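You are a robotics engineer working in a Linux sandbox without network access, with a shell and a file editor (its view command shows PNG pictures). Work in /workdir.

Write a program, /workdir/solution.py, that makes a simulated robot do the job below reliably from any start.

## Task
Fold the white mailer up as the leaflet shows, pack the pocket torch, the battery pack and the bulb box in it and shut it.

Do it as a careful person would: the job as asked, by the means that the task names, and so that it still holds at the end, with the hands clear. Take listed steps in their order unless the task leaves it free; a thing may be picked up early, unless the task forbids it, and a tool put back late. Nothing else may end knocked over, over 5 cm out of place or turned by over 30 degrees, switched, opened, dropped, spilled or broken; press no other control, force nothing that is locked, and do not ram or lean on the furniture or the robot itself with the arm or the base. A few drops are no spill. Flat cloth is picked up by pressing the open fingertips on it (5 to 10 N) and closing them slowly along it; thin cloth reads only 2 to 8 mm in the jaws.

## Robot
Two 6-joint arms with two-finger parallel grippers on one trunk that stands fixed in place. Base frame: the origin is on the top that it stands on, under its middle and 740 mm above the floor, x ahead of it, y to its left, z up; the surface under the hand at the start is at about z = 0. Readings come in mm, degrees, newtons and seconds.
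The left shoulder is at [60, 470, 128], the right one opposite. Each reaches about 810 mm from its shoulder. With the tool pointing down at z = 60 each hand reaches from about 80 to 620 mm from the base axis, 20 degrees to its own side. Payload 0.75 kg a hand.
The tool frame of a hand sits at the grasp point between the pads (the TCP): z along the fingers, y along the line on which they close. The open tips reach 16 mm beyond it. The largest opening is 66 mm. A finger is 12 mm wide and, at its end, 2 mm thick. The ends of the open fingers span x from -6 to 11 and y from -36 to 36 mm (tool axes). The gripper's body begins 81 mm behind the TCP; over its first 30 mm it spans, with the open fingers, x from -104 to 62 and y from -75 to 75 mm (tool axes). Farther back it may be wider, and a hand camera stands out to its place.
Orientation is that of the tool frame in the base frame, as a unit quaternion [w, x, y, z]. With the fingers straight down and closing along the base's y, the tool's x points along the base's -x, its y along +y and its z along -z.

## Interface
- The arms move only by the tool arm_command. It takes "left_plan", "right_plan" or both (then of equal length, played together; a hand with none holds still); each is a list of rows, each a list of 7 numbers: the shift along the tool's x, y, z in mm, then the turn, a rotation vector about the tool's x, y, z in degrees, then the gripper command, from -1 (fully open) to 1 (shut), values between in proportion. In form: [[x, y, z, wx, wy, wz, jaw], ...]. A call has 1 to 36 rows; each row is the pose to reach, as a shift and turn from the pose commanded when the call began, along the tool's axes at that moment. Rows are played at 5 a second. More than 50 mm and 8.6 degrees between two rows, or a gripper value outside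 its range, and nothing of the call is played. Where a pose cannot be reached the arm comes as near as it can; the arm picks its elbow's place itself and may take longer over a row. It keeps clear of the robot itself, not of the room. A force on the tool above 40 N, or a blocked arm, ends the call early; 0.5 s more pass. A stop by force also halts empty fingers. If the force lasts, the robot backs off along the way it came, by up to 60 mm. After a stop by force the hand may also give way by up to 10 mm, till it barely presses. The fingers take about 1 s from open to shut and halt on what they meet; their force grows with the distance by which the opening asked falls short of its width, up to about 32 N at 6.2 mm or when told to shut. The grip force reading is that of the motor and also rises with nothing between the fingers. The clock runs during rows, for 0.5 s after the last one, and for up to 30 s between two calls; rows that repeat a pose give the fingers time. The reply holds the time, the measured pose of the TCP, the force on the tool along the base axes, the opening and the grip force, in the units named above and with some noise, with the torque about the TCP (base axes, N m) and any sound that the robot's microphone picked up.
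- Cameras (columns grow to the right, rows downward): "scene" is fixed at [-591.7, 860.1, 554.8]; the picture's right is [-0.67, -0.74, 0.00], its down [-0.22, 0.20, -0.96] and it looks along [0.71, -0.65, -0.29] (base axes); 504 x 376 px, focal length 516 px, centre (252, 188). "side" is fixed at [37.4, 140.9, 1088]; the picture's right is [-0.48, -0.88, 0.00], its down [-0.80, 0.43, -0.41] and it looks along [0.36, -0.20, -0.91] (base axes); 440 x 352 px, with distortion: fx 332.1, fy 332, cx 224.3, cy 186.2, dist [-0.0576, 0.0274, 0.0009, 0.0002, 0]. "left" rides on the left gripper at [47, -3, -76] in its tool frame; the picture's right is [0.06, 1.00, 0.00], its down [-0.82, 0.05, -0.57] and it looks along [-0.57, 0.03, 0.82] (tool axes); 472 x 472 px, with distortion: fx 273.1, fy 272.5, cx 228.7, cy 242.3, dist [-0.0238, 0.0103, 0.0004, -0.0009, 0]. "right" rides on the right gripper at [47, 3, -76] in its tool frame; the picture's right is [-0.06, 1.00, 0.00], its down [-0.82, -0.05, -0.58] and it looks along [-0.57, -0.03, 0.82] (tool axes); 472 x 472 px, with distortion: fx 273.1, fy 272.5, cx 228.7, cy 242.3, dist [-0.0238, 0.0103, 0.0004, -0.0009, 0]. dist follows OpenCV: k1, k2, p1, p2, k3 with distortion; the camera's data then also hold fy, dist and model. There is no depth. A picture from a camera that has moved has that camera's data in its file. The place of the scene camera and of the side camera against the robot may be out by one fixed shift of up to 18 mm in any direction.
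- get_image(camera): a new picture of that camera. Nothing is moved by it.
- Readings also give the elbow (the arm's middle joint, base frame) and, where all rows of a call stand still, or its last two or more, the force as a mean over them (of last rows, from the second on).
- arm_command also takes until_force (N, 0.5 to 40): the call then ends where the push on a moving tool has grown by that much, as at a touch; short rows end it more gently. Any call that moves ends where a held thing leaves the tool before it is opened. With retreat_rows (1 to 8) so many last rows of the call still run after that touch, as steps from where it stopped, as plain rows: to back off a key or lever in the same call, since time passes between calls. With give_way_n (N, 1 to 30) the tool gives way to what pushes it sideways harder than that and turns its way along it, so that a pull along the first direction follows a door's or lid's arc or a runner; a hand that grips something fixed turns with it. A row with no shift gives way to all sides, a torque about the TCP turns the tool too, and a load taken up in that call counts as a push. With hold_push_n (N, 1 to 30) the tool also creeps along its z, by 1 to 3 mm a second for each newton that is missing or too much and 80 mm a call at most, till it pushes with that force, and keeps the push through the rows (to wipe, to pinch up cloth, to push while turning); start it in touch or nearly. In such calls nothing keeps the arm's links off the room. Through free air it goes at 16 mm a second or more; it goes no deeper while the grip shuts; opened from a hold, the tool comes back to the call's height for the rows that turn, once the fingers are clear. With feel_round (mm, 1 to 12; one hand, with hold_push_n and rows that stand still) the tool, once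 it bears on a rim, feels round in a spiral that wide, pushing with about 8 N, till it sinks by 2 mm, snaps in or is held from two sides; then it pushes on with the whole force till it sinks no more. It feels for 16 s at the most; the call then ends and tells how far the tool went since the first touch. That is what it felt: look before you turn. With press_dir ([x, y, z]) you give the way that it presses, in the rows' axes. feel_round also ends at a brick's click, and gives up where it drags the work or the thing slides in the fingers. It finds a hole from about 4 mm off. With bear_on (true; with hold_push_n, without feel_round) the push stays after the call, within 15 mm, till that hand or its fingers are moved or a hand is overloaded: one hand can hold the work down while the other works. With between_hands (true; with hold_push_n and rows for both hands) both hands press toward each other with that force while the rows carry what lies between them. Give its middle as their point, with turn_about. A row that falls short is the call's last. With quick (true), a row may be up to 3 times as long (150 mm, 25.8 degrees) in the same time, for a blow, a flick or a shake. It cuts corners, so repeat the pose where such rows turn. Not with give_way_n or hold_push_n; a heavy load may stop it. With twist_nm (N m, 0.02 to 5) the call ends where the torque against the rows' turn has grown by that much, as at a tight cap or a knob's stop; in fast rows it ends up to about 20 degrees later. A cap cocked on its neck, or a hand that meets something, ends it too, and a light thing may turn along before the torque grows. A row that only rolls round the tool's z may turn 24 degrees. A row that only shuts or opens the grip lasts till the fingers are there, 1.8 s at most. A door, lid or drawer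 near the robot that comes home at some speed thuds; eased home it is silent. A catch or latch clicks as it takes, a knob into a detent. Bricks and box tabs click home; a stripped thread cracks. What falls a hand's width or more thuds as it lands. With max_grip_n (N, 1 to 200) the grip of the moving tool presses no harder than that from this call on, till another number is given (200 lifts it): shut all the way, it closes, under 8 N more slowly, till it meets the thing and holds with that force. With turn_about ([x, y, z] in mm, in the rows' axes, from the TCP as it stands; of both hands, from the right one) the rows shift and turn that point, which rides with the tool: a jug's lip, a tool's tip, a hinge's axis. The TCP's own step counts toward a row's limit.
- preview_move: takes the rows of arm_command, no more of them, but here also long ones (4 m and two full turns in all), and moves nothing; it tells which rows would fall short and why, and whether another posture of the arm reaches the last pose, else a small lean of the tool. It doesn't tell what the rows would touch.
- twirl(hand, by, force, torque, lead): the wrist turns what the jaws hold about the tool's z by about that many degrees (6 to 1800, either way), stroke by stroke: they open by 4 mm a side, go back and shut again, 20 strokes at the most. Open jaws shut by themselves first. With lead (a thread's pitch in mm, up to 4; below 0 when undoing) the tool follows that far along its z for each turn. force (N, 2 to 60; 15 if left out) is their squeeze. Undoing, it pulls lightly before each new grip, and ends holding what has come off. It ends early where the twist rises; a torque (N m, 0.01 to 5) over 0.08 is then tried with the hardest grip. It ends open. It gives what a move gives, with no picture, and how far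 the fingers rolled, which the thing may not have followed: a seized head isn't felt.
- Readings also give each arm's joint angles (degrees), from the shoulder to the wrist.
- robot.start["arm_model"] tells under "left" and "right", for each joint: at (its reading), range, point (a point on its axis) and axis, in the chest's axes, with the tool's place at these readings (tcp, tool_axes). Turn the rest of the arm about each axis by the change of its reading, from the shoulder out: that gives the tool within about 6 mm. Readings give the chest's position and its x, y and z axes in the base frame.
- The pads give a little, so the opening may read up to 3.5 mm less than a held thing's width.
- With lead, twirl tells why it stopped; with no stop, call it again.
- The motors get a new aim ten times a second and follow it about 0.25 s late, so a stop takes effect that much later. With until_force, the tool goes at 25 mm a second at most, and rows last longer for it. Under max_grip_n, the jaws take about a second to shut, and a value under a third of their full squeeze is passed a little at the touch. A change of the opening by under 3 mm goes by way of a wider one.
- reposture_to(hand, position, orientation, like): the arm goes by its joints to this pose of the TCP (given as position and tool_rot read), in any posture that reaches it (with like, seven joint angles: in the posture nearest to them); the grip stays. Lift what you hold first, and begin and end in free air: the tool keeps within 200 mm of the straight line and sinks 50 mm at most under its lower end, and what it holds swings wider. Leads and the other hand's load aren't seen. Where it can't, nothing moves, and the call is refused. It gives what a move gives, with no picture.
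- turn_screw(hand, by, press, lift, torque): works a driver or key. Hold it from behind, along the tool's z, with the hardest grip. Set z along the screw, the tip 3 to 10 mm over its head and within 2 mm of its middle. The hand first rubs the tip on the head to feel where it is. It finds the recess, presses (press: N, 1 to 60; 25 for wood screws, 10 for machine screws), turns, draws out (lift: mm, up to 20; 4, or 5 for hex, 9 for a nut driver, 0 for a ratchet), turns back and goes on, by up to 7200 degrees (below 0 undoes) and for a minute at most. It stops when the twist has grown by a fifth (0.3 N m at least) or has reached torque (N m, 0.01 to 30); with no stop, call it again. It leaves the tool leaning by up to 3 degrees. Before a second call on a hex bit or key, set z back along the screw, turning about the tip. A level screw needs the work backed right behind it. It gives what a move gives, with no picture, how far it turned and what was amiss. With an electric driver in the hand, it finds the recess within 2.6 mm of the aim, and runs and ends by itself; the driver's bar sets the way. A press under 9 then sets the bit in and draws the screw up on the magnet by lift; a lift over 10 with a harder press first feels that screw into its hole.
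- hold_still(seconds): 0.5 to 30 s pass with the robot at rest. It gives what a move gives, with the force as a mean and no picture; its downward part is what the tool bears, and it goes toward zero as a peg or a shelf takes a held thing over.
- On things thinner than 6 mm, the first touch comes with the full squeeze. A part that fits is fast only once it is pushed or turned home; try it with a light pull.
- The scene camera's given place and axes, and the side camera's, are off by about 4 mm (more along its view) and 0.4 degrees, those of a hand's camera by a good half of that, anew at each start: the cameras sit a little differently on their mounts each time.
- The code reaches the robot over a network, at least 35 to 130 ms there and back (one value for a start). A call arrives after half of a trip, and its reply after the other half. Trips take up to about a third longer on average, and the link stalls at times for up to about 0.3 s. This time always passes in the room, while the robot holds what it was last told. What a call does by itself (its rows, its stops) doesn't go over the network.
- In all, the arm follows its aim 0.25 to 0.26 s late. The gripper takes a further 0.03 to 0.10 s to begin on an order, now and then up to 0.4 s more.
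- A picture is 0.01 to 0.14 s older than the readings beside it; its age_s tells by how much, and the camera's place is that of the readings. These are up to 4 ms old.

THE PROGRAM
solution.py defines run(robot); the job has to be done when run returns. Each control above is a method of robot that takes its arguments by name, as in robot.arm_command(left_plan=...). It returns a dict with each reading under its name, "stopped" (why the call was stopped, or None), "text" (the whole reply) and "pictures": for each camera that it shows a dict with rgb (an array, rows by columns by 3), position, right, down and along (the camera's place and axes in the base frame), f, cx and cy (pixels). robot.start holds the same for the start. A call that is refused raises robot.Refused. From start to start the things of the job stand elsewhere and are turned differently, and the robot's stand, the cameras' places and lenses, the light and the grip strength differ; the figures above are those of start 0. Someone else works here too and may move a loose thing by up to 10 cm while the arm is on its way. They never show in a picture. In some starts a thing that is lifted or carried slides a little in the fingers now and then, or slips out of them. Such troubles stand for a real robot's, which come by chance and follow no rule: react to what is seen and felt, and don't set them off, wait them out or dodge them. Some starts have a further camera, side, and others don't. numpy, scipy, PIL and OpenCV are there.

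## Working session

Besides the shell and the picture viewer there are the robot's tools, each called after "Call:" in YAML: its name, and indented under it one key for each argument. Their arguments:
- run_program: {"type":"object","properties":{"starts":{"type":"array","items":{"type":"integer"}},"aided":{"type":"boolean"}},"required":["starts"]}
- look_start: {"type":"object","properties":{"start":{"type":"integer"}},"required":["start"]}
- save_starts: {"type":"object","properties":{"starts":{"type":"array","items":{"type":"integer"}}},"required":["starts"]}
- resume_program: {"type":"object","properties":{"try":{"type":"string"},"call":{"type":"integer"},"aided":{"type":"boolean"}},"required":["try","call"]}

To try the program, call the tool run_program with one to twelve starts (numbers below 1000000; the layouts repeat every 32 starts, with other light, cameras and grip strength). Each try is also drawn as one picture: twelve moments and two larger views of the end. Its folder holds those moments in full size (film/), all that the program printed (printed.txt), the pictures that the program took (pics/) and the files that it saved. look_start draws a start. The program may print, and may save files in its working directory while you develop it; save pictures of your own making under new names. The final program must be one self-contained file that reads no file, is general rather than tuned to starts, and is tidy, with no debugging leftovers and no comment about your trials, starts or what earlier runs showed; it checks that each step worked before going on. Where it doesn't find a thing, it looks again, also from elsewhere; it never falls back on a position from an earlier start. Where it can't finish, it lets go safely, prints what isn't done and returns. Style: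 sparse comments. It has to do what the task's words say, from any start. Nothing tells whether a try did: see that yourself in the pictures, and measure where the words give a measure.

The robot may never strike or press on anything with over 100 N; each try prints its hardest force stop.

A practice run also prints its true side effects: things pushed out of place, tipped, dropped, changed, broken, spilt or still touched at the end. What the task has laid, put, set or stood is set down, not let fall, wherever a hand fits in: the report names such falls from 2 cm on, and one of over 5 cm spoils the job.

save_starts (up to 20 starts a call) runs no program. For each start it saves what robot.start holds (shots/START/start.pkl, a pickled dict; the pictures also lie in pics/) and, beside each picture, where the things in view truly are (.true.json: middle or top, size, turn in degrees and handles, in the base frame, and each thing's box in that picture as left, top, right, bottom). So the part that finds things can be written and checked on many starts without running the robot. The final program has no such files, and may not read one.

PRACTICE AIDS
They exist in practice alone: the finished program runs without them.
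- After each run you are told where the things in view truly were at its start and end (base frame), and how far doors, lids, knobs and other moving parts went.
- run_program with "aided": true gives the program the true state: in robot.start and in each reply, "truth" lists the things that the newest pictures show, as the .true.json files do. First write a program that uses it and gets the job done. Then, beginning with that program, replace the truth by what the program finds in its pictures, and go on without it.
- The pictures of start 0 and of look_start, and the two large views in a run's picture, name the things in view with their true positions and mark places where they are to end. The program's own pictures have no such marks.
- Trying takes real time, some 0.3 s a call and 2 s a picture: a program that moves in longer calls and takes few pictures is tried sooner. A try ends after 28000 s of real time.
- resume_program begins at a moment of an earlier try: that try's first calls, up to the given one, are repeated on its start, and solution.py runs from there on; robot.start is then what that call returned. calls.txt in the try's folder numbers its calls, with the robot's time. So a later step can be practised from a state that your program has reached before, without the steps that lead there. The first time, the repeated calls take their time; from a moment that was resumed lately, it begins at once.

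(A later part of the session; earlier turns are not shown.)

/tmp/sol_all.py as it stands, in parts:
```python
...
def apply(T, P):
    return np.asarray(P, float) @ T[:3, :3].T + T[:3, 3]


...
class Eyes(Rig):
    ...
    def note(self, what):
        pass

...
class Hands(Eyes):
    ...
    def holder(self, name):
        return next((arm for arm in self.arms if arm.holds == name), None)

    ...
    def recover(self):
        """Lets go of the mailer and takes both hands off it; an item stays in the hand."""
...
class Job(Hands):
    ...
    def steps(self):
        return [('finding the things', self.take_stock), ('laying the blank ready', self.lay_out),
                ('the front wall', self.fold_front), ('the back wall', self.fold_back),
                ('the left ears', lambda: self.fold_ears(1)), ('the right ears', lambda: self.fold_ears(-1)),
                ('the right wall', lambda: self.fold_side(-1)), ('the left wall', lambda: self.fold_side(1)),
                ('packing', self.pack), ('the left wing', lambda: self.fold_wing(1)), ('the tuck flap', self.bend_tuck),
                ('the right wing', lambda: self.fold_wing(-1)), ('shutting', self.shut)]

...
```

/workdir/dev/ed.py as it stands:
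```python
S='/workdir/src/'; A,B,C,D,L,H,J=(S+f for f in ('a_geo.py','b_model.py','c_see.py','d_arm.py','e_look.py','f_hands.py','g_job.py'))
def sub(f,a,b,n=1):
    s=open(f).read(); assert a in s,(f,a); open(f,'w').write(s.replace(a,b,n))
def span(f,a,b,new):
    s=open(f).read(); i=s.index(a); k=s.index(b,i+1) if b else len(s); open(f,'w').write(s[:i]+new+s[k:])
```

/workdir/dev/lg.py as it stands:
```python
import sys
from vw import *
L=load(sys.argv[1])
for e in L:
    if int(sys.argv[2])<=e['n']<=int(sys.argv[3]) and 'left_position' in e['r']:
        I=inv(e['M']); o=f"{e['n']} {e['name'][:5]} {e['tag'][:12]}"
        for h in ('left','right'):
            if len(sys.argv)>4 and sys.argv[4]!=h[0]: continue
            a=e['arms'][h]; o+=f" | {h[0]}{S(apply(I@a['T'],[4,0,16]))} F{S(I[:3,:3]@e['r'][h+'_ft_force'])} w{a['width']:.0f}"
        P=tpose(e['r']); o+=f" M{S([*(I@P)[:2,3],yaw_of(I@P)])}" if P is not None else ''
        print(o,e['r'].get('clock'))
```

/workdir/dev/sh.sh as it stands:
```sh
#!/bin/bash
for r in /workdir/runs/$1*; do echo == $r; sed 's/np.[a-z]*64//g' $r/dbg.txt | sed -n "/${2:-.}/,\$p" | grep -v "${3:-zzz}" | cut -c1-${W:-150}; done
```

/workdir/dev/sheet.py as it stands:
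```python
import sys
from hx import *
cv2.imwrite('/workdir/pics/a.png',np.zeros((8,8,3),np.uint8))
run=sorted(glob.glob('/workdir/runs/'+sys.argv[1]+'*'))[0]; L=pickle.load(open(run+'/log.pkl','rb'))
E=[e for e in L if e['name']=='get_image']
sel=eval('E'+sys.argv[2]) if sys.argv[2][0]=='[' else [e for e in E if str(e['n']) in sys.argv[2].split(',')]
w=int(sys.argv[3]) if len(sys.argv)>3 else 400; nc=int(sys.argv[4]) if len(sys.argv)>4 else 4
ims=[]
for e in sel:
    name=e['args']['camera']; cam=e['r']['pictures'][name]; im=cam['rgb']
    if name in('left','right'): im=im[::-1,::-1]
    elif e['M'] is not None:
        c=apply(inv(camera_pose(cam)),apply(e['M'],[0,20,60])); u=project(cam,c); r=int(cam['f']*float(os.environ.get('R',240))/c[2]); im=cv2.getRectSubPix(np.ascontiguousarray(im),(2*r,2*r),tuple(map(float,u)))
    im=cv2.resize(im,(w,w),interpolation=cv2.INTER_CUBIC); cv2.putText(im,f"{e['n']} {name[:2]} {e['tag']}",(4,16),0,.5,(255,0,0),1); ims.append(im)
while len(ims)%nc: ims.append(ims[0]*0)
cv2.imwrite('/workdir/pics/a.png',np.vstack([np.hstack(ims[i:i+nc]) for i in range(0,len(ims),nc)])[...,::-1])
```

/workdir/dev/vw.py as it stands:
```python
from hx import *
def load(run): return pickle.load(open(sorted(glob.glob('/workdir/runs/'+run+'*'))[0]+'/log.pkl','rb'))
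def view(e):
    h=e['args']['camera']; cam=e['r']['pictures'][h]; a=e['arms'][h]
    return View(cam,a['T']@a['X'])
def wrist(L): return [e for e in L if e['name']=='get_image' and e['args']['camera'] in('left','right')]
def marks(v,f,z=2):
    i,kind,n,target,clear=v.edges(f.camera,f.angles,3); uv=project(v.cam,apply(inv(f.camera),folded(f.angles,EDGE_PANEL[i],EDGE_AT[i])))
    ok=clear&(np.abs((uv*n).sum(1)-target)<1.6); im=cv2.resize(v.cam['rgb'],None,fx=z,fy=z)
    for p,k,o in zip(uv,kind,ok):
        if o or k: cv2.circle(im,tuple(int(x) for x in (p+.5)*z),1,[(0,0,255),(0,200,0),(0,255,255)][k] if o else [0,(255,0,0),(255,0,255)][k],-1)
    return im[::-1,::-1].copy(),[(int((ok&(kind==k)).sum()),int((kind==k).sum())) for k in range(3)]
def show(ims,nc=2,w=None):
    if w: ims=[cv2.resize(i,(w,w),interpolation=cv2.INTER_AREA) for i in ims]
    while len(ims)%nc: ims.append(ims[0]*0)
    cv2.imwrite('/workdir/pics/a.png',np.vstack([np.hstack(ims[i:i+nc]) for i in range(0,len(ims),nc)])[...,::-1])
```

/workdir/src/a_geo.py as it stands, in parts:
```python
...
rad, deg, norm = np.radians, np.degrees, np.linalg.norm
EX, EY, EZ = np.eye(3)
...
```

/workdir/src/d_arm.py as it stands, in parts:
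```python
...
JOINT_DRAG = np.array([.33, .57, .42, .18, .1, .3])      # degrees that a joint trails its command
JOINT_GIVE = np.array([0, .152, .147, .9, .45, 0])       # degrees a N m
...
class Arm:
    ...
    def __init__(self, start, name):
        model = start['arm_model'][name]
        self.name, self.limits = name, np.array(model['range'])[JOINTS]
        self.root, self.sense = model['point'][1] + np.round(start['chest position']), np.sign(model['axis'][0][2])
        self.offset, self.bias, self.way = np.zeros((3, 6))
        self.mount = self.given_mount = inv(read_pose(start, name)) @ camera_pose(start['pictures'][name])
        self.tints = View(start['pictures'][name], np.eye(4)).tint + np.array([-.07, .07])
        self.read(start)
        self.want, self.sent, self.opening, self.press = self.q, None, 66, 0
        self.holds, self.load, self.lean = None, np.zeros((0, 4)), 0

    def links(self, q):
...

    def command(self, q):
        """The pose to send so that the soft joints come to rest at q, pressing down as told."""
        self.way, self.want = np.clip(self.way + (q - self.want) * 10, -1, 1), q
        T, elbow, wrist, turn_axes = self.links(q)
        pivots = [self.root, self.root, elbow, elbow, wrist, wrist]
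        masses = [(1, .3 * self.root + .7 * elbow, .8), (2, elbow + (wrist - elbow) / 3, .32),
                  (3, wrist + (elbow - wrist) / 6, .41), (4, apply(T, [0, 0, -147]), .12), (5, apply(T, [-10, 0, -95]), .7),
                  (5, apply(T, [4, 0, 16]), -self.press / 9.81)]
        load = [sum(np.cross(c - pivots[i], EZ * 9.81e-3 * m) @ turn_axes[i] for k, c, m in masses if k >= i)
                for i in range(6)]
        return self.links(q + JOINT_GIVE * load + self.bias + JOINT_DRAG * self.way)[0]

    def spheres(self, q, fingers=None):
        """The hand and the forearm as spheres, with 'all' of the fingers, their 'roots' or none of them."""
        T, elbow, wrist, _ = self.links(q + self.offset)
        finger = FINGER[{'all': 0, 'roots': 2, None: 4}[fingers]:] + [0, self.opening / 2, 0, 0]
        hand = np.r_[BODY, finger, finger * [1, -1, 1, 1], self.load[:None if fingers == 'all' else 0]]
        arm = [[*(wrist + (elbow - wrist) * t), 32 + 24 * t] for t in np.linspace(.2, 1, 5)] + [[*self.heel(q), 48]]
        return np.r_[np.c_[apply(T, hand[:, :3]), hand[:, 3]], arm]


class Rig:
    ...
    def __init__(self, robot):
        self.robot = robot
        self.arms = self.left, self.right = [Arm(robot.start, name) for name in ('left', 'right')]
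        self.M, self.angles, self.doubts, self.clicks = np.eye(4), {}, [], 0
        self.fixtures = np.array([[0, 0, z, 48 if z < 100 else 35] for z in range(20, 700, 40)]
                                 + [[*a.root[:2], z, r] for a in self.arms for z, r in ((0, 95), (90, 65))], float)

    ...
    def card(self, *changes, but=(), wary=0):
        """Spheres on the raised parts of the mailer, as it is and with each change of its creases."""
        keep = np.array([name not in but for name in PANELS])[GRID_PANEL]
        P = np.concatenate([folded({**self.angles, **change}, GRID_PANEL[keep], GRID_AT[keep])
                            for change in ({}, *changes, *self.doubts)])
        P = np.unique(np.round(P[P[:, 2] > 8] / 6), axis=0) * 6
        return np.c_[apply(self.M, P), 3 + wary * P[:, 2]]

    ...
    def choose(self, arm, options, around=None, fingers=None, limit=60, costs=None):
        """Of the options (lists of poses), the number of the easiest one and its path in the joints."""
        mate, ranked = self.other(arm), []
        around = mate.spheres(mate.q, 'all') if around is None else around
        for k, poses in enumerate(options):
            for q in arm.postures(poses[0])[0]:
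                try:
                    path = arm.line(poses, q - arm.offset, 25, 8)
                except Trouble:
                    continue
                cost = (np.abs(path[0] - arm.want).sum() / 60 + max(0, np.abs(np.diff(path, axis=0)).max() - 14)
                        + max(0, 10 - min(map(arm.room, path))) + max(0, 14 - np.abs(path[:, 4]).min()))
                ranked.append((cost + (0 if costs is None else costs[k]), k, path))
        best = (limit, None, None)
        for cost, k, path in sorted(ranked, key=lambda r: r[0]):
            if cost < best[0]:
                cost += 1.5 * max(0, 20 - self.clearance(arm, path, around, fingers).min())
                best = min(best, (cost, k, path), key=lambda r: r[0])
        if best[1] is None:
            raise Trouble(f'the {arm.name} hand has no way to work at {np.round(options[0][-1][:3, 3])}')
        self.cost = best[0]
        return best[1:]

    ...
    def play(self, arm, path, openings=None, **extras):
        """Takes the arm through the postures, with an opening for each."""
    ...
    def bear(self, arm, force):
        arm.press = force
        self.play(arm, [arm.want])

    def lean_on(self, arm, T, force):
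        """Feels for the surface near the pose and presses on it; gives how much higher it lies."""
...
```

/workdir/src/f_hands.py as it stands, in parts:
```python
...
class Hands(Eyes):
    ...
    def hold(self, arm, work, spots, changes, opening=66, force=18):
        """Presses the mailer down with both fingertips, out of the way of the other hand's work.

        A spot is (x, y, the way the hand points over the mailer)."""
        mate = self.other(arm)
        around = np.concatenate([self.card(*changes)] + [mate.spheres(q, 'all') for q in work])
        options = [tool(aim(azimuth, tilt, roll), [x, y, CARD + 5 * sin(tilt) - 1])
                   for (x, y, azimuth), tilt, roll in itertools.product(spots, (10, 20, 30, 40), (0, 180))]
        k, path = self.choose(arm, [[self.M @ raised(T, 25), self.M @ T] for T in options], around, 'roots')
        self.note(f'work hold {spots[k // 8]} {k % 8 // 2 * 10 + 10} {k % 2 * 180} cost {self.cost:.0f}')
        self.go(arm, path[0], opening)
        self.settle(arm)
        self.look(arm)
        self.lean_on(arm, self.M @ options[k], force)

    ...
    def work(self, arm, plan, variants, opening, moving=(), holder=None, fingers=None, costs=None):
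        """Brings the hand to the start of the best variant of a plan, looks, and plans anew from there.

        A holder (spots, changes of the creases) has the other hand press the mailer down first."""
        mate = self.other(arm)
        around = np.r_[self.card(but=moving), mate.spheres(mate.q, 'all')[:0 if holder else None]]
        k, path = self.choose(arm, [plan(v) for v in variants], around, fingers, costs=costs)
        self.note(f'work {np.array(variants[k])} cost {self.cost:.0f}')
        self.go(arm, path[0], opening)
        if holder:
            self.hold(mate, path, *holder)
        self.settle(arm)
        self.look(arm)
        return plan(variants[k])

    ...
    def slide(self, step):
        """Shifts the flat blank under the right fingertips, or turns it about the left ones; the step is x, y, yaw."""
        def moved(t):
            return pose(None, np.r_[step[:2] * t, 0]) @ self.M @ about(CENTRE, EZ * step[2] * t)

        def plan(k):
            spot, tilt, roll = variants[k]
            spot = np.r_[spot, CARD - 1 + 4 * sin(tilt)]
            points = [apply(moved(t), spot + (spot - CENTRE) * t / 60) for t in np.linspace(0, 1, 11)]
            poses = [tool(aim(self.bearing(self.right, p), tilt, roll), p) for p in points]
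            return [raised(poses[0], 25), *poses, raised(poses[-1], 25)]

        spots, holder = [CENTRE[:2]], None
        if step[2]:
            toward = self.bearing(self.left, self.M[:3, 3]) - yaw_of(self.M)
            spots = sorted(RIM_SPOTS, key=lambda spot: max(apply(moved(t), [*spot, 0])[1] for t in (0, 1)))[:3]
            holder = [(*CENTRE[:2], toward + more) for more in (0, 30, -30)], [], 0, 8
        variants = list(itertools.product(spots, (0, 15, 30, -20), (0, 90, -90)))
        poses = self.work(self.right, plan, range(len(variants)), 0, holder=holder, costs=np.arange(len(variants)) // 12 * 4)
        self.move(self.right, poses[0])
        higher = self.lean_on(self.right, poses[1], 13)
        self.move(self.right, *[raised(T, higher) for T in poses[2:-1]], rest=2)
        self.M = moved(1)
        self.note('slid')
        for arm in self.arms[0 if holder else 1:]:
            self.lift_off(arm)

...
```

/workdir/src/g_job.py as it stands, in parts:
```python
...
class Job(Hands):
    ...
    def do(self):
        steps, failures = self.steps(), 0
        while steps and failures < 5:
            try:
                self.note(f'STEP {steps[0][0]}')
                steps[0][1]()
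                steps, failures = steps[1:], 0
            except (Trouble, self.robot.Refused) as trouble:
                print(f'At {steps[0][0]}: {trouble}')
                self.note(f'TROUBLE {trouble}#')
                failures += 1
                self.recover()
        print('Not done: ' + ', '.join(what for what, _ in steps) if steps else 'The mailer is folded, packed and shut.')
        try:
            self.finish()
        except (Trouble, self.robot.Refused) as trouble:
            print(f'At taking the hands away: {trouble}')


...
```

```bash
cd /workdir; W=260 dev/sh.sh 048 'laying' | head -70
```

```text
== /workdir/runs/048_start0
 31 STEP laying the blank ready: M(-2,-5,1) r(165,107,299) e(0,0,2) F(-4,3,2) clock 40
 33 look 639 0.80 0.00 : M(-2,-4,1)
 38 item pocket torch: (430,51) err(-1,6,0)
 42 item pocket torch: (429,50) err(0,5,0)
 47 gripped 16.0: M(-2,-4,1) l(-294,185,1) e(0,2,-3) F(2,2,3)
 54 down 16.0: M(-2,-4,1) l(-376,245,4) e(0,0,-1) F(1,1,2) poc(-377,240,11,145,0) bat(270,107,8,67,0) bul(187,133,8,101,0)
 57 item pocket torch: (495,130) err(-3,5,0)
 63 item bulb box: (446,-486) err(6,-1,-173)
 66 item bulb box: (442,-490) err(3,-6,180)
 71 gripped 24.6: M(-2,-4,1) r(245,218,3) e(-1,-1,-1) F(0,0,2)
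 78 down 24.6: M(-2,-4,1) r(242,225,5) e(2,-2,1) F(0,1,2) poc(-377,239,9,145,0) bat(270,107,8,67,0) bul(239,224,10,90,0)
 81 item bulb box: (450,-485) err(2,-1,179)
 81 view steps [-12.5  37.3   0.    0.    0.   92.5 -57.  136.    0. ]: M(-2,-4,1)
 81 work 9 cost 1: M(-2,-4,1)
 87 look 24 0.50 0.00 : M(-2,-4,1)
 92 slid: M(7,1,2) r(7,62,5) e(7,8,2) F(10,-1,15)
 96 look 619 0.79 0.00 : M(-3,-5,0)
 96 view steps [  0.    0.    0.    0.    0.   91.2 -57.8 135.5   0. ]: M(-3,-5,0)
 96 work 9 cost 2: M(-3,-5,0)
 99 work hold ((0), (54), (14.80285505969043)) 40 0 cost 5: M(-3,-5,0)
104 look 124 0.86 0.00 : M(-4,-7,1)
112 look 118 0.76 0.00 : M(-2,-2,0)
  116 !! stopped in row 9 (right hand): the force on the tool passed its limit at 40 N (the readings are from after the stop); the commanded pose is now the measured one
117 TROUBLE stopped in row 9 (right hand): the force on the tool passed its limit at 40 N (the readings are from after the stop); the commanded pose is now the measured one: M(5,7,8) r(196,44,5) e(0,0,0) F(1,2,0)
123 STEP laying the blank ready: M(9,9,7) r(190,61,56) e(0,-2,0) F(-1,0,-3) clock 152
130 look 795 0.90 0.00 : M(-1,-5,0)
130 view steps [  0.    0.    0.    0.    0.   83.7 -70.  139.5   0. ]: M(-1,-5,0)
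130 work 9 cost 2: M(-1,-5,0)
133 work hold ((0), (54), (8.111674448267024)) 40 0 cost 36: M(-1,-5,0)
134 REFUSED it found no way there; nothing moved [ 19.8 -10.1 109.5  -6.2  81.8  -1. ] [72.3 56.  44.2 -0.9 41.3 -6.9]: M(-1,-5,0) l(-577,169,168) e(-568,119,139) F(1,2,0)
135 REFUSED it found no way there; nothing moved [72.1 30.4 69.6 -0.8 41.5 -7.1] [72.3 56.  44.2 -0.9 41.3 -6.9]: M(-1,-5,0) l(-78,31,139) e(-78,-23,108) F(-9,-2,-3)
136 REFUSED it found no way there; nothing moved [72.1 29.3 61.7 -1.6 50.3 -6. ] [72.3 56.  44.2 -0.9 41.3 -6.9]: M(-1,-5,0) l(-76,31,185) e(-76,-23,155) F(-1,-1,-3)
137 REFUSED it found no way there; nothing moved [71.9 11.8 79.  -1.4 50.7 -6.3] [72.3 56.  44.2 -0.9 41.3 -6.9]: M(-1,-5,0) l(-155,21,238) e(-155,-33,208) F(8,1,2)
138 REFUSED it found no way there; nothing moved [71.9 12.6 68.2 -2.  60.6 -5.3] [72.3 56.  44.2 -0.9 41.3 -6.9]: M(-1,-5,0) l(-156,21,287) e(-156,-33,257) F(-9,-2,-4)
139 REFUSED it found no way there; nothing moved [71.6 -1.8 77.  -2.  66.2 -5.2] [72.3 56.  44.2 -0.9 41.3 -6.9]: M(-1,-5,0) l(-232,4,339) e(-232,-50,309) F(7,1,4)
140 TROUBLE the left hand finds no way: M(-1,-5,0) l(-232,4,339) e(2,2,-1) F(7,1,4)
143 STEP laying the blank ready: M(-1,-5,0) r(92,-68,77) e(0,0,0) F(0,-1,-4) clock 182
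149 look 789 0.90 0.00 : M(-1,-5,0)
149 view steps [  0.    0.    0.    0.    0.   83.7 -69.8 139.6   0. ]: M(-1,-5,0)
149 work 9 cost 2: M(-1,-5,0)
152 work hold ((0), (54), (8.087555356007215)) 40 0 cost 36: M(-1,-5,0)
153 REFUSED it found no way there; nothing moved [ 19.8 -10.1 109.5  -6.2  81.8  -1. ] [72.3 56.  44.1 -0.9 41.3 -6.9]: M(-1,-5,0) l(-577,169,168) e(-568,120,139) F(2,3,1)
154 REFUSED it found no way there; nothing moved [72.1 30.4 69.5 -0.8 41.5 -7.1] [72.3 56.  44.1 -0.9 41.3 -6.9]: M(-1,-5,0) l(-78,32,139) e(-78,-22,108) F(-8,-2,-1)
155 REFUSED it found no way there; nothing moved [71.9 12.7 87.3 -0.6 41.5 -7.5] [72.3 56.  44.1 -0.9 41.3 -6.9]: M(-1,-5,0) l(-155,20,188) e(-155,-34,158) F(8,1,1)
156 REFUSED it found no way there; nothing moved [71.9 11.8 78.9 -1.4 50.7 -6.3] [72.3 56.  44.1 -0.9 41.3 -6.9]: M(-1,-5,0) l(-156,21,237) e(-156,-33,207) F(-2,0,-3)
157 REFUSED it found no way there; nothing moved [71.6 -3.5 88.6 -1.5 56.3 -6.1] [72.3 56.  44.1 -0.9 41.3 -6.9]: M(-1,-5,0) l(-233,4,289) e(-233,-50,259) F(6,2,2)
158 REFUSED it found no way there; nothing moved [71.6 -1.8 77.  -2.  66.2 -5.2] [72.3 56.  44.1 -0.9 41.3 -6.9]: M(-1,-5,0) l(-233,5,336) e(-233,-49,305) F(-6,-1,-6)
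159 TROUBLE the left hand finds no way: M(-1,-5,0) l(-233,5,336) e(1,3,-5) F(-6,-1,-6)
162 STEP laying the blank ready: M(-1,-5,0) r(92,-67,76) e(1,1,0) F(-1,0,-4) clock 209
168 look 792 0.91 0.00 : M(-1,-5,0)
168 view steps [  0.    0.    0.    0.    0.   83.7 -69.9 139.8   0. ]: M(-1,-5,0)
168 work 9 cost 2: M(-1,-5,0)
171 work hold ((0), (54), (8.092816493586227)) 40 0 cost 36: M(-1,-5,0)
172 REFUSED it found no way there; nothing moved [ 19.8 -10.1 109.5  -6.2  81.8  -1. ] [72.3 56.  44.  -0.9 41.4 -6.9]: M(-1,-5,0) l(-577,169,168) e(-568,120,139) F(1,2,0)
173 REFUSED it found no way there; nothing moved [72.1 30.4 69.5 -0.8 41.5 -7.1] [72.3 56.  44.  -0.9 41.4 -6.9]: M(-1,-5,0) l(-78,32,139) e(-78,-22,109) F(-9,-2,-2)
174 REFUSED it found no way there; nothing moved [71.9 12.7 87.3 -0.6 41.5 -7.5] [72.3 56.  44.  -0.9 41.4 -6.9]: M(-1,-5,0) l(-155,22,189) e(-155,-32,158) F(8,0,0)
175 REFUSED it found no way there; nothing moved [71.9 11.8 78.9 -1.4 50.7 -6.3] [72.3 56.  44.  -0.9 41.4 -6.9]: M(-1,-5,0) l(-156,21,236) e(-156,-33,206) F(0,-1,-4)
176 REFUSED it found no way there; nothing moved [71.6 -3.5 88.6 -1.5 56.3 -6.1] [72.3 56.  44.  -0.9 41.4 -6.9]: M(-1,-5,0) l(-233,4,289) e(-233,-50,259) F(6,1,3)
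177 REFUSED it found no way there; nothing moved [71.6 -1.8 76.9 -2.  66.3 -5.2] [72.3 56.  44.  -0.9 41.4 -6.9]: M(-1,-5,0) l(-234,4,336) e(-234,-50,306) F(-7,-1,-5)
178 TROUBLE the left hand finds no way: M(-1,-5,0) l(-234,4,336) e(1,2,-4) F(-7,-1,-5)
181 STEP laying the blank ready: M(-1,-5,0) r(92,-68,78) e(0,-1,1) F(1,-1,-4) clock 236
187 look 792 0.90 0.00 : M(-1,-5,0)
187 view steps [  0.    0.    0.    0.    0.   83.7 -69.8 139.9   0. ]: M(-1,-5,0)
187 work 9 cost 2: M(-1,-5,0)
190 work hold ((0), (54), (8.08628705080477)) 40 0 cost 36: M(-1,-5,0)
191 REFUSED it found no way there; nothing moved [ 19.8 -10.1 109.5  -6.2  81.8  -1. ] [72.3 56.1 43.9 -0.9 41.4 -6.9]: M(-1,-5,0) l(-577,169,168) e(-568,119,139) F(1,2,0)
192 REFUSED it found no way there; nothing moved [72.1 30.5 69.4 -0.8 41.5 -7.1] [72.3 56.1 43.9 -0.9 41.4 -6.9]: M(-1,-5,0) l(-78,31,139) e(-78,-23,108) F(-9,-2,0)
193 REFUSED it found no way there; nothing moved [71.9 12.7 87.2 -0.6 41.5 -7.5] [72.3 56.1 43.9 -0.9 41.4 -6.9]: M(-1,-5,0) l(-155,21,188) e(-155,-33,158) F(8,2,1)
194 REFUSED it found no way there; nothing moved [71.9 11.8 78.9 -1.4 50.7 -6.3] [72.3 56.1 43.9 -0.9 41.4 -6.9]: M(-1,-5,0) l(-156,21,237) e(-156,-33,207) F(-2,-1,-2)
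```

```bash
cd /workdir/dev; python3 lg.py 048 104 118; R=330 python3 sheet.py 048 '104,112,117' 450 3; python3 - <<'E'
from vw import *
L=load('048')
for e in L:
    if e['n'] in (115,116): print(e['r']['text'][:900]); print(e['arms']['right']['q'],e['arms']['left']['q'])
E
```

```text
105 arm_c look 124 0.8 | l(-2,55,6) F(-12,-4,3) w0 | r(191,-1,25) F(0,0,2) w0 M(-3,-7,1) 133.9
106 arm_c look 124 0.8 | l(-2,55,6) F(-4,-2,3) w0 | r(191,-2,25) F(0,1,1) w0 M(-2,-6,1) 134.8
107 arm_c look 124 0.8 | l(-1,55,7) F(-3,-2,4) w0 | r(191,-2,25) F(0,0,2) w0 M(-2,-6,1) 135.6
108 arm_c look 124 0.8 | l(-1,56,7) F(-2,-1,3) w0 | r(191,-2,25) F(0,1,2) w0 M(-1,-6,1) 136.5
109 arm_c look 124 0.8 | l(-1,56,7) F(4,1,7) w0 | r(191,-2,25) F(-1,0,1) w0 M(-1,-6,1) 137.4
110 arm_c look 124 0.8 | l(-1,56,7) F(4,0,8) w0 | r(187,0,26) F(1,0,-4) w0 M(-1,-6,1) 138.4
111 arm_c look 124 0.8 | l(-1,56,7) F(4,1,8) w0 | r(189,-1,26) F(-1,0,2) w0 M(-1,-6,1) 139.5
113 arm_c look 118 0.7 | l(-1,60,7) F(4,1,9) w0 | r(191,1,27) F(-2,4,-1) w0 M(-2,-2,0) 140.5
114 arm_c look 118 0.7 | l(-1,60,7) F(3,1,9) w0 | r(191,1,5) F(0,-1,11) w0 M(-2,-2,0) 142.0
115 arm_c look 118 0.7 | l(-1,60,7) F(-6,-3,6) w0 | r(191,1,5) F(-1,0,16) w0 M(-2,-2,0) 142.8
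116 arm_c look 118 0.7 | l(-3,67,7) F(-6,-2,0) w0 | r(196,44,5) F(1,2,0) w0 M(5,7,8) 145.1
118 repos TROUBLE stop | l(-2,68,7) F(6,2,5) w0 | r(197,44,5) F(1,2,1) w0 M(5,8,7) 146.1
clock: 142.8
left_position: [266.6, -194.8, 13.7]
left_tool_rot: [0.279, 0.613, 0.717, -0.18]
left_ft_force: [-2.4, 6.0, 6.4]
left_torque: [-0.21, -0.02, 0.03]
left_width: 0.0
left_gripper_force: 24.2
left_joint angles: [72.6, 55.7, 0.0, 49.5, 1.0, 36.0, -9.1]
left_elbow: [144.2, 201.7, 249.1]
right_position: [227.0, -389.7, 19.3]
right_tool_rot: [-0.171, -0.257, 0.949, -0.063]
right_ft_force: [0.3, 0.9, 16.4]
right_torque: [-0.03, 0.19, 0.01]
right_width: 0.1
right_gripper_force: 19.1
right_joint angles: [28.3, -0.8, 0.0, 138.8, -2.8, 62.9, -0.3]
right_elbow: [106.6, -443.6, 427.7]
right joints allow a turn about the tool's z of: [170.0, -170.0]
chest position: [-0.0, -0.1, 128.1]
chest axes: [[1.0, 0.0, 0.0002], [0.0, 1.0, -0.0002], [-0.0002, 0.0002, 1.0]]
[ 28.4  -0.8 138.8  -2.8  62.9  -0.2] [72.6 55.7 49.4  0.8 36.1 -8.9]
clock: 145.1
left_position: [273.7, -192.7, 13.9]
left_tool_rot: [0.279, 0.609, 0.721, -0.179]
left_ft_force: [-1.7, 6.0, 0.0]
left_torque: [-0.1, -0.03, 0.02]
left_width: 0.0
left_gripper_force: 24.4
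left_joint angles: [72.0, 55.9, 0.0, 49.1, 1.0, 36.5, -9.1]
left_elbow: [147.2, 199.6, 247.5]
right_position: [269.4, -397.1, 19.5]
right_tool_rot: [-0.192, -0.19, 0.962, -0.047]
right_ft_force: [1.9, -0.6, 0.3]
right_torque: [0.0, -0.01, -0.01]
right_width: 0.2
right_gripper_force: 0.0
right_joint angles: [20.7, 6.1, 0.0, 130.1, -1.8, 66.7, -0.6]
right_elbow: [145.0, -437.3, 419.3]
right joints allow a turn about the tool's z of: [170.0, -170.0]
chest position: [-0.0, -0.1, 128.1]
chest axes: [[1.0, 0.0, 0.0], [0.0, 1.0, 0.0], [0.0, 0.0, 1.0]]
stops so far: 1, the hardest at 40 N
stopped in row 9 (right hand): the force on the tool passed its limit at 40 N (the readings are from after the 
[ 20.7   6.1 130.1  -1.8  66.6  -0.6] [72.  55.8 49.2  1.  36.3 -9. ]
```

View /workdir/pics/a.png

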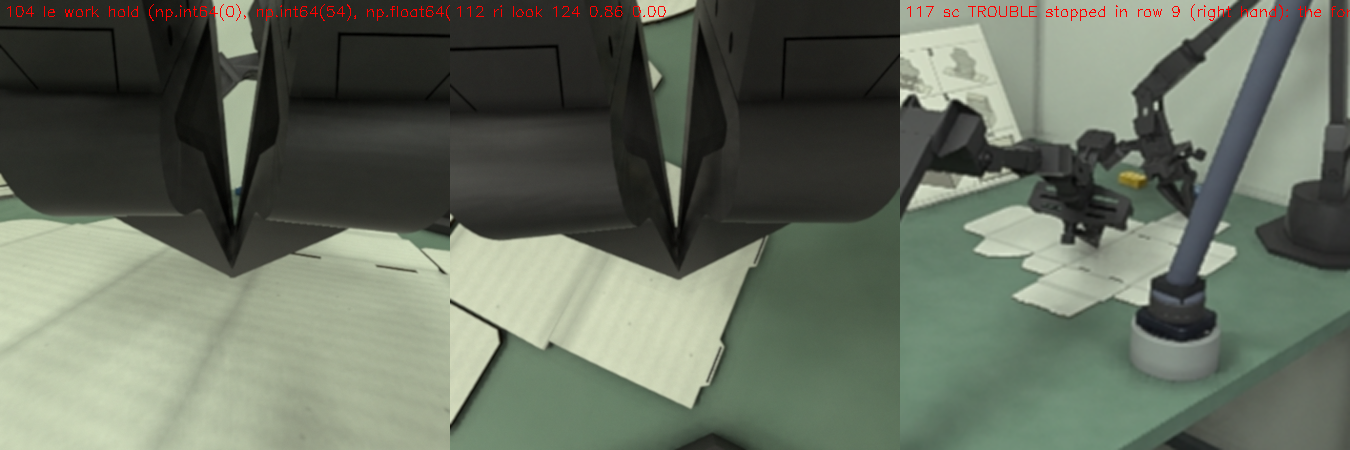

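```bash
cd /workdir/dev; python3 - <<'E'
from ed import *
span(D,"    def command(self, q):","    def spheres(self",'''    def command(self, q):
        """The pose to send so that the soft joints come to rest at q, pressing down and dragging as told."""
        T, elbow, wrist, turn_axes = self.links(q)
        step = (T - self.links(self.want)[0])[:2, 3]
        self.way, self.want = np.clip(self.way + (q - self.want) * 10, -1, 1), q
        pivots = [self.root, self.root, elbow, elbow, wrist, wrist]
        forces = [(1, .3 * self.root + .7 * elbow, 7.85 * EZ), (2, elbow + (wrist - elbow) / 3, 3.14 * EZ),
                  (3, wrist + (elbow - wrist) / 6, 4.02 * EZ), (4, apply(T, [0, 0, -147]), 1.18 * EZ),
                  (5, apply(T, [-10, 0, -95]), 6.87 * EZ),
                  (5, apply(T, [4, 0, 16]), np.r_[self.drag * step / (norm(step) + .1), -1] * self.press)]
        load = [sum(np.cross(at - pivots[i], f / 1000) @ turn_axes[i] for k, at, f in forces if k >= i) for i in range(6)]
        return self.links(q + JOINT_GIVE * load + self.bias + JOINT_DRAG * self.way)[0]

''')
sub(D,"self.want, self.sent, self.opening, self.press = self.q, None, 66, 0","self.want, self.sent, self.opening, self.press, self.drag = self.q, None, 66, 0, 0")
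sub(D,"""        arm.press = force
        self.play(arm, [arm.want])""","""        arm.press, arm.drag = force, 0
        self.play(arm, [arm.want])""")
sub(D,"self.M, self.angles, self.doubts, self.clicks = np.eye(4), {}, [], 0","self.M, self.angles, self.doubts, self.clicks, self.failures = np.eye(4), {}, [], 0, 0\n        self.dice = np.random.default_rng(0)")
sub(D,"ranked.append((cost + (0 if costs is None else costs[k]), k, path))","cost += (0 if costs is None else costs[k]) + self.dice.uniform(-3, 3) * self.failures\n                ranked.append((cost, k, path))")
sub(H,"""        higher = self.lean_on(self.right, poses[1], 13)
""","""        higher = self.lean_on(self.right, poses[1], 11)
        self.right.drag = .8
""")
sub(H,"""        around = np.r_[self.card(but=moving), mate.spheres(mate.q, 'all')[:0 if holder else None]]
""","""        other = mate.spheres(mate.q, 'all')
        if holder:
            other = np.array([[*apply(self.M, [*holder[0][0][:2], z]), z / 2.6] for z in (25, 55, 90)])
        around = np.r_[self.card(but=moving), other]
""")
span(J,"        steps, failures = self.steps(), 0","        print('Not done",'''        steps = self.steps()
        while steps and self.failures < 5:
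            try:
                self.note(f'STEP {steps[0][0]}')
                steps[0][1]()
                steps, self.failures = steps[1:], 0
            except (Trouble, self.robot.Refused) as trouble:
                print(f'At {steps[0][0]}: {trouble}')
                self.note(f'TROUBLE {trouble}#')
                self.failures += 1
                self.recover()
''')
sub(H,"self.note(f'work hold {spots[k // 8]}","self.note(f'work hold {np.array(spots[k // 8])}")
E
grep -n "JOINT_GIVE =" ../src/d_arm.py; cat dry.sh sum.sh; cd ..; SHORT=1 dev/dry.sh '0 9' '2 12' ; sh dev/sum.sh
```

```text
6:JOINT_GIVE = np.array([0, .152, .147, .9, .45, 0])       # degrees a N m
#!/bin/bash
cd /workdir/dev; export OMP_NUM_THREADS=1 OPENBLAS_NUM_THREADS=1
M='look,over,front done,raised,dwelt,back done,ear,prised,rim,rolled,turn,side done,shut ,wing,tuck,seized,carried,gripped,down,put,STEP the,STEP sh,STEP fi,view leaf'
timeout 570 python3 fk.py "$1" "$M" > /tmp/d0.txt 2>&1 & timeout 570 python3 fk.py "$2" "$M" > /tmp/d1.txt 2>&1; wait; cat /tmp/d0.txt /tmp/d1.txt > /tmp/d.txt
awk '/^start/{print $2": "s" t"$4; s=""} /STEP lay/{on=1} /^start|STEP pack/{on=0} on&&/item/{s=s" "substr($3,1,3)$5} on&&/slid/{s=s" slid"} /cost/{c=$0; sub(/.*cost /,"",c); if (c+0>'${1:-20}') s=s" COST"c$1} /TROUBLE|close|Error|CAL/{s=s" "$0}' /tmp/d.txt | cut -c1-220
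```

```bash
cd /workdir; head -c 1500 /tmp/d.txt; cat dev/fk.py dev/fake.py
```

```text
Traceback (most recent call last):
  File "/workdir/dev/fk.py", line 67, in <module>
    for n in eval(sys.argv[1]): one(n,tuple(sys.argv[2].split(',')) if len(sys.argv)>2 else None)
             ~~~~^^^^^^^^^^^^^
  File "<string>", line 1
    0 9
      ^
SyntaxError: invalid syntax
Traceback (most recent call last):
  File "/workdir/dev/fk.py", line 67, in <module>
    for n in eval(sys.argv[1]): one(n,tuple(sys.argv[2].split(',')) if len(sys.argv)>2 else None)
             ~~~~^^^^^^^^^^^^^
  File "<string>", line 1
    2 12
      ^^
SyntaxError: invalid syntax
import sys,importlib,json,traceback
from hx import *
import hx
class Fake:
    class Refused(Exception): pass
    def __init__(s,n):
        s.start=pickle.load(open(f'/workdir/shots/{n}/start.pkl','rb')); s.t=0
        s.T={t['name']:t for c in ('scene','side') for t in json.load(open(f'/workdir/shots/{n}/pics/000_{c}.true.json'))['things']}
class F: good=True; wrong=False; matched=share=bare=0
class Dry(Dev):
    def call(s,name,**k):
        f=s.robot; s.n+=1
        if name=='arm_command': f.t+=.6+.2*len(k.get('left_plan',k.get('right_plan')))
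        if name=='reposture_to': f.t+=2
        if name=='hold_still': f.t+=k['seconds']
        s.clock=f.t
        for h in ('left','right'):
            if h+'_plan' in k or k.get('hand')==h: s.last=h
        for a in s.arms: a.q=a.want; a.width=max(a.opening,getattr(a,'fw',0))
        if s.last:
            a=getattr(s,s.last); m=s.other(a); c=s.clearance(a,[a.q],m.spheres(m.q,'all'),None)[0]
            if c<0: out('   close',s.n,a.name,round(c),s.tag)
        s.clicks=2
        r=dict(text='',stopped=None,clock=f.t); s.log.append(dict(r=r)); return r
    def picture(s,arm): s.n+=1; return View(s.robot.start['pictures']['side'],camera_pose(s.robot.start['pictures']['side']))
    def find_mailer(s):
        m=s.robot.T['white mailer']; s.M=planar(*m['centre'][:2],m['yaw']); s.overlook(*np.clip(apply(s.M,CENTRE)[:2],(200,-330),(420,200)))
        s.real={k:pose(rot(EZ*s.robot.T[k]['yaw']),s.robot.T[k]['centre']) for k in ITEMS}
    def calibrate(s):
        for arm in s.arms[::-1]:
            target=apply(s.M,CENTRE); n=0
            target += unit((arm.root - target) * [1, 1, 0]) * np.interp(norm(arm.root - target), (320, 420, 520, 650), (-100, 0, 0, 130))
            s.park(s.other(arm))
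            for tilt, roll, reach in ((12, 0, 260), (15, 70, 220), (25, 140, 230), (25, -140, 230), (15, -70, 220)):
                turns = [aim(s.bearing(arm, target), tilt + more, roll) for more in (0, 12, -20, -35)]
                try: s.stand(arm, [pose(R, target - R @ apply(arm.mount, EZ * (reach + far))) for R in turns for far in (0, 30)]); n+=1
                except Trouble: continue
            if n<5: out('  CAL only',n,arm.name)
    def spot(s,name,views,limit=.3): s.items[name]=s.real[name]; return True
    def put_aside(s,arm,k):
        n=arm.holds; super().put_aside(arm,k); s.real[n]=s.items[n]
    def seek(s,name): return s.items.setdefault(name,s.real[name])
    def look(s,arm): s.n+=1
    def weigh(s,view,places,guesses,slide,reaches):
        f=F(); f.M=s.M; f.angles={**s.angles,**{k:12 for k,v in guesses.items() if v==(12,24)}}; return f
    def survey(s,arm,guesses=None,tilts=(12,27,42)): s.viewpoint(arm,guesses or {},260,tilts); s.n+=1; s.doubts=[]
    def packed(s,v,n): return True
    def grip(s,arm,opening,**k):
        fr=sys._getframe(1); arm.fw=0
        if opening==0 and fr.f_code.co_name=='seize': arm.fw=2.3+2*fr.f_locals['inward']
        if opening==0 and fr.f_code.co_name=='pick': arm.fw=fr.f_locals['span']-1
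        super().grip(arm,opening,**k)
    def fold_front(s):
        if os.environ.get('SHORT'): raise SystemError
        super().fold_front()
    def recover(s):
        if s.tag.startswith('TROUBLE'): raise SystemError
        super().recover()
def one(n,mute):
    f=Fake(n); t=time.time(); j=Dry(f); j.marks=False; j.quiet=mute
    try: j.do()
    except SystemError: pass
    except Exception: traceback.print_exc()
    out('start',n,'time',round(f.t),'calls',j.n,'cpu',round(time.time()-t))
if __name__=='__main__':
    os.chdir('/tmp'); out=hx.out=lambda *a:print(*a,flush=True)
    for n in eval(sys.argv[1]): one(n,tuple(sys.argv[2].split(',')) if len(sys.argv)>2 else None)
import pickle,sys,importlib,os
from core import *
import dbg
class Fake:
    class Refused(Exception): pass
    def __init__(s,n):
        import json
        s.start=pickle.load(open(f'/workdir/shots/{n}/start.pkl','rb')); s.start['truth']=json.load(open(f'/workdir/shots/{n}/pics/000_side.true.json'))['things']
        s.a={h:Arm(s.start,h) for h in HANDS}; s.t=0; s.n=0; s.warn=set()
    def reply(s):
        r=dict(s.start,pictures={},clock=s.t,text='',truth=[]); s.n+=1
        for h,a in s.a.items():
            q=a.ik(a.cmd,a.q)[0]; a.q=q; q=q-a.sag(q)-DRAG*a.way; T=a.fk(q); x,y,z,w=Rot.from_matrix(T[:3,:3]).as_quat()
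            r[h+'_position']=T[:3,3]; r[h+'_tool_rot']=[w,x,y,z]; r[h+'_joint angles']=list(np.insert(deg(q),2,0)); r[h+'_width']=33*(1-a.jaw)
        return r
    def step(s,a,T):
        q,e=a.ik(T,a.q); a.way=np.clip(a.way+(q-a.q)/DRAG,-1,1)
        for bad,m in ((e>1,'reach'),(abs(q[4])<rad(10),'singular'),(q[1]<rad(-16),'shoulder back'),(np.abs(q-a.q).max()>rad(16),'fast')):
            if bad and (s.n,a.h,m) not in s.warn: s.warn.add((s.n,a.h,m)); print('   WARN',s.n+1,a.h,m,deg(q))
        a.q=q; a.cmd=T
    def arm_command(s,**k):
        for h,a in s.a.items():
            P=k.get(h+'_plan')
            if P:
                assert len(P)<=36; T0=a.cmd; n=len(P)
                for row in P: s.step(a,T0@pose(rotv(rad(row[3:6])),row[:3])); a.jaw=row[6]
        s.t+=n*.2+.6; return s.reply()
    def reposture_to(s,hand,position,orientation,like):
        w,x,y,z=orientation; a=s.a[hand]; a.cmd=pose(Rot.from_quat([x,y,z,w]).as_matrix(),position); a.q=a.ik(a.cmd,rad(np.array(like))[J6])[0]; s.t+=2; return s.reply()
    def hold_still(s,seconds): s.t+=seconds; return s.reply()
    def get_image(s,camera): s.n+=1; return dict(pictures={camera:s.start['pictures'][camera]},text='',stopped=None)
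if __name__=='__main__':
    os.chdir('/tmp'); Bot.view=lambda s,a,**k:s.snap(a.h); Bot.calibrate=lambda s:0; dbg.say=lambda *a:None
    f=Fake(int(sys.argv[2])); importlib.import_module(sys.argv[1]).run(f); print('time',round(f.t),'calls',f.n)
```

Call:
run_program:
  starts: [0]
  aided: true

```text
start 0: the program ran to its end; ended at 1581 s after 1037 calls; force stops 0; side effects: none; picture: runs/049_start0/film.png
truly, at the start (base frame, mm): white mailer middle [230.0, -233.0, 2.0], turned -92.0 degrees; pocket torch middle [424.0, 51.0, 9.0], turned 81.0 degrees; white mailer inside top [234.0, -233.0, 3.0], turned -92.0 degrees; battery pack middle [329.0, -509.0, 8.0], turned -26.0 degrees; bulb box middle [358.0, -428.0, 8.0], turned 8.0 degrees; lens disc middle [408.0, 435.0, 9.0], turned -90.0 degrees; reflector cup middle [328.0, 435.0, 12.0], turned -90.0 degrees; driver block middle [503.0, 440.0, 13.0], turned -90.0 degrees; lens disc middle [408.0, 360.0, 9.0], turned -90.0 degrees; alloy thumb nut middle [483.0, 380.0, 9.0], turned 90.0 degrees; reflector cup middle [328.0, 360.0, 12.0], turned -90.0 degrees; lamp module middle [258.0, 435.0, 8.0], turned -90.0 degrees; lamp module middle [258.0, 360.0, 8.0], turned -90.0 degrees; lens disc middle [408.0, 285.0, 9.0], turned -90.0 degrees; alloy thumb nut middle [533.0, 335.0, 9.0], turned 90.0 degrees; reflector cup middle [328.0, 285.0, 12.0], turned -90.0 degrees
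truly, at the end (base frame, mm): white mailer middle [269.0, 56.0, 2.0], turned 85.0 degrees; pocket torch middle [249.0, 67.0, 12.0], turned 85.0 degrees; white mailer inside top [265.0, 56.0, 3.0], turned 85.0 degrees; battery pack middle [291.0, 74.0, 11.0], turned -96.0 degrees; bulb box middle [285.0, 15.0, 11.0], turned -5.0 degrees; reflector cup middle [328.0, 360.0, 12.0], turned -90.0 degrees; reflector cup middle [328.0, 435.0, 12.0], turned -90.0 degrees; lens disc middle [408.0, 360.0, 9.0], turned -90.0 degrees; lens disc middle [408.0, 435.0, 9.0], turned -90.0 degrees; lamp module middle [258.0, 360.0, 8.0], turned -90.0 degrees; reflector cup middle [328.0, 285.0, 12.0], turned -90.0 degrees; lamp module middle [258.0, 435.0, 8.0], turned -90.0 degrees; lens disc middle [408.0, 285.0, 9.0], turned -90.0 degrees; alloy thumb nut middle [483.0, 380.0, 9.0], turned 90.0 degrees; lamp module middle [258.0, 285.0, 8.0], turned -90.0 degrees; driver block middle [503.0, 440.0, 13.0], turned -90.0 degrees
truly, parts that move: white mailer back wall turns from 90 (shut) to 0 (open) degrees: -0 at the start, -0.1 to 144.9 on the way, 91.2 at the end; white mailer right back ear turns from 90 (shut) to 0 (open) degrees: 0 at the start, -19.9 to 134.3 on the way, 89.5 at the end; white mailer right outer wall turns from 90 (shut) to 0 (open) degrees: -0 at the start, -0.3 to 90.4 on the way, 89.6 at the end; white mailer front wall turns from 90 (shut) to 0 (open) degrees: 0 at the start, 0 to 149.2 on the way, 87.5 at the end; white mailer lid turns from 90 (shut) to 0 (open) degrees: -0 at the start, -5.8 to 91.4 on the way, 91.4 at the end; white mailer left back ear turns from 90 (shut) to 0 (open) degrees: 0 at the start, -19.9 to 144.9 on the way, 89.5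 at the end; white mailer right wall top turns from 90 (shut) to 0 (open) degrees: 0 at the start, -0.7 to 94 on the way, 80.6 at the end; white mailer left outer wall turns from 90 (shut) to 0 (open) degrees: -0 at the start, -0.7 to 90.4 on the way, 89.6 at the end
At laying the blank ready: stopped (left hand): the held thing left the tool; the commanded pose is now the measured one
At the left ears: an ear does not stay in
At the right ears: an ear does not stay in
At the right wall: a move fell short
At packing: not all of the items are seen in the mailer
At packing: not all of the items are seen in the mailer
At shutting: the lid does not stay shut
At shutting: the lid does not stay shut
The mailer is folded, packed and shut.
```

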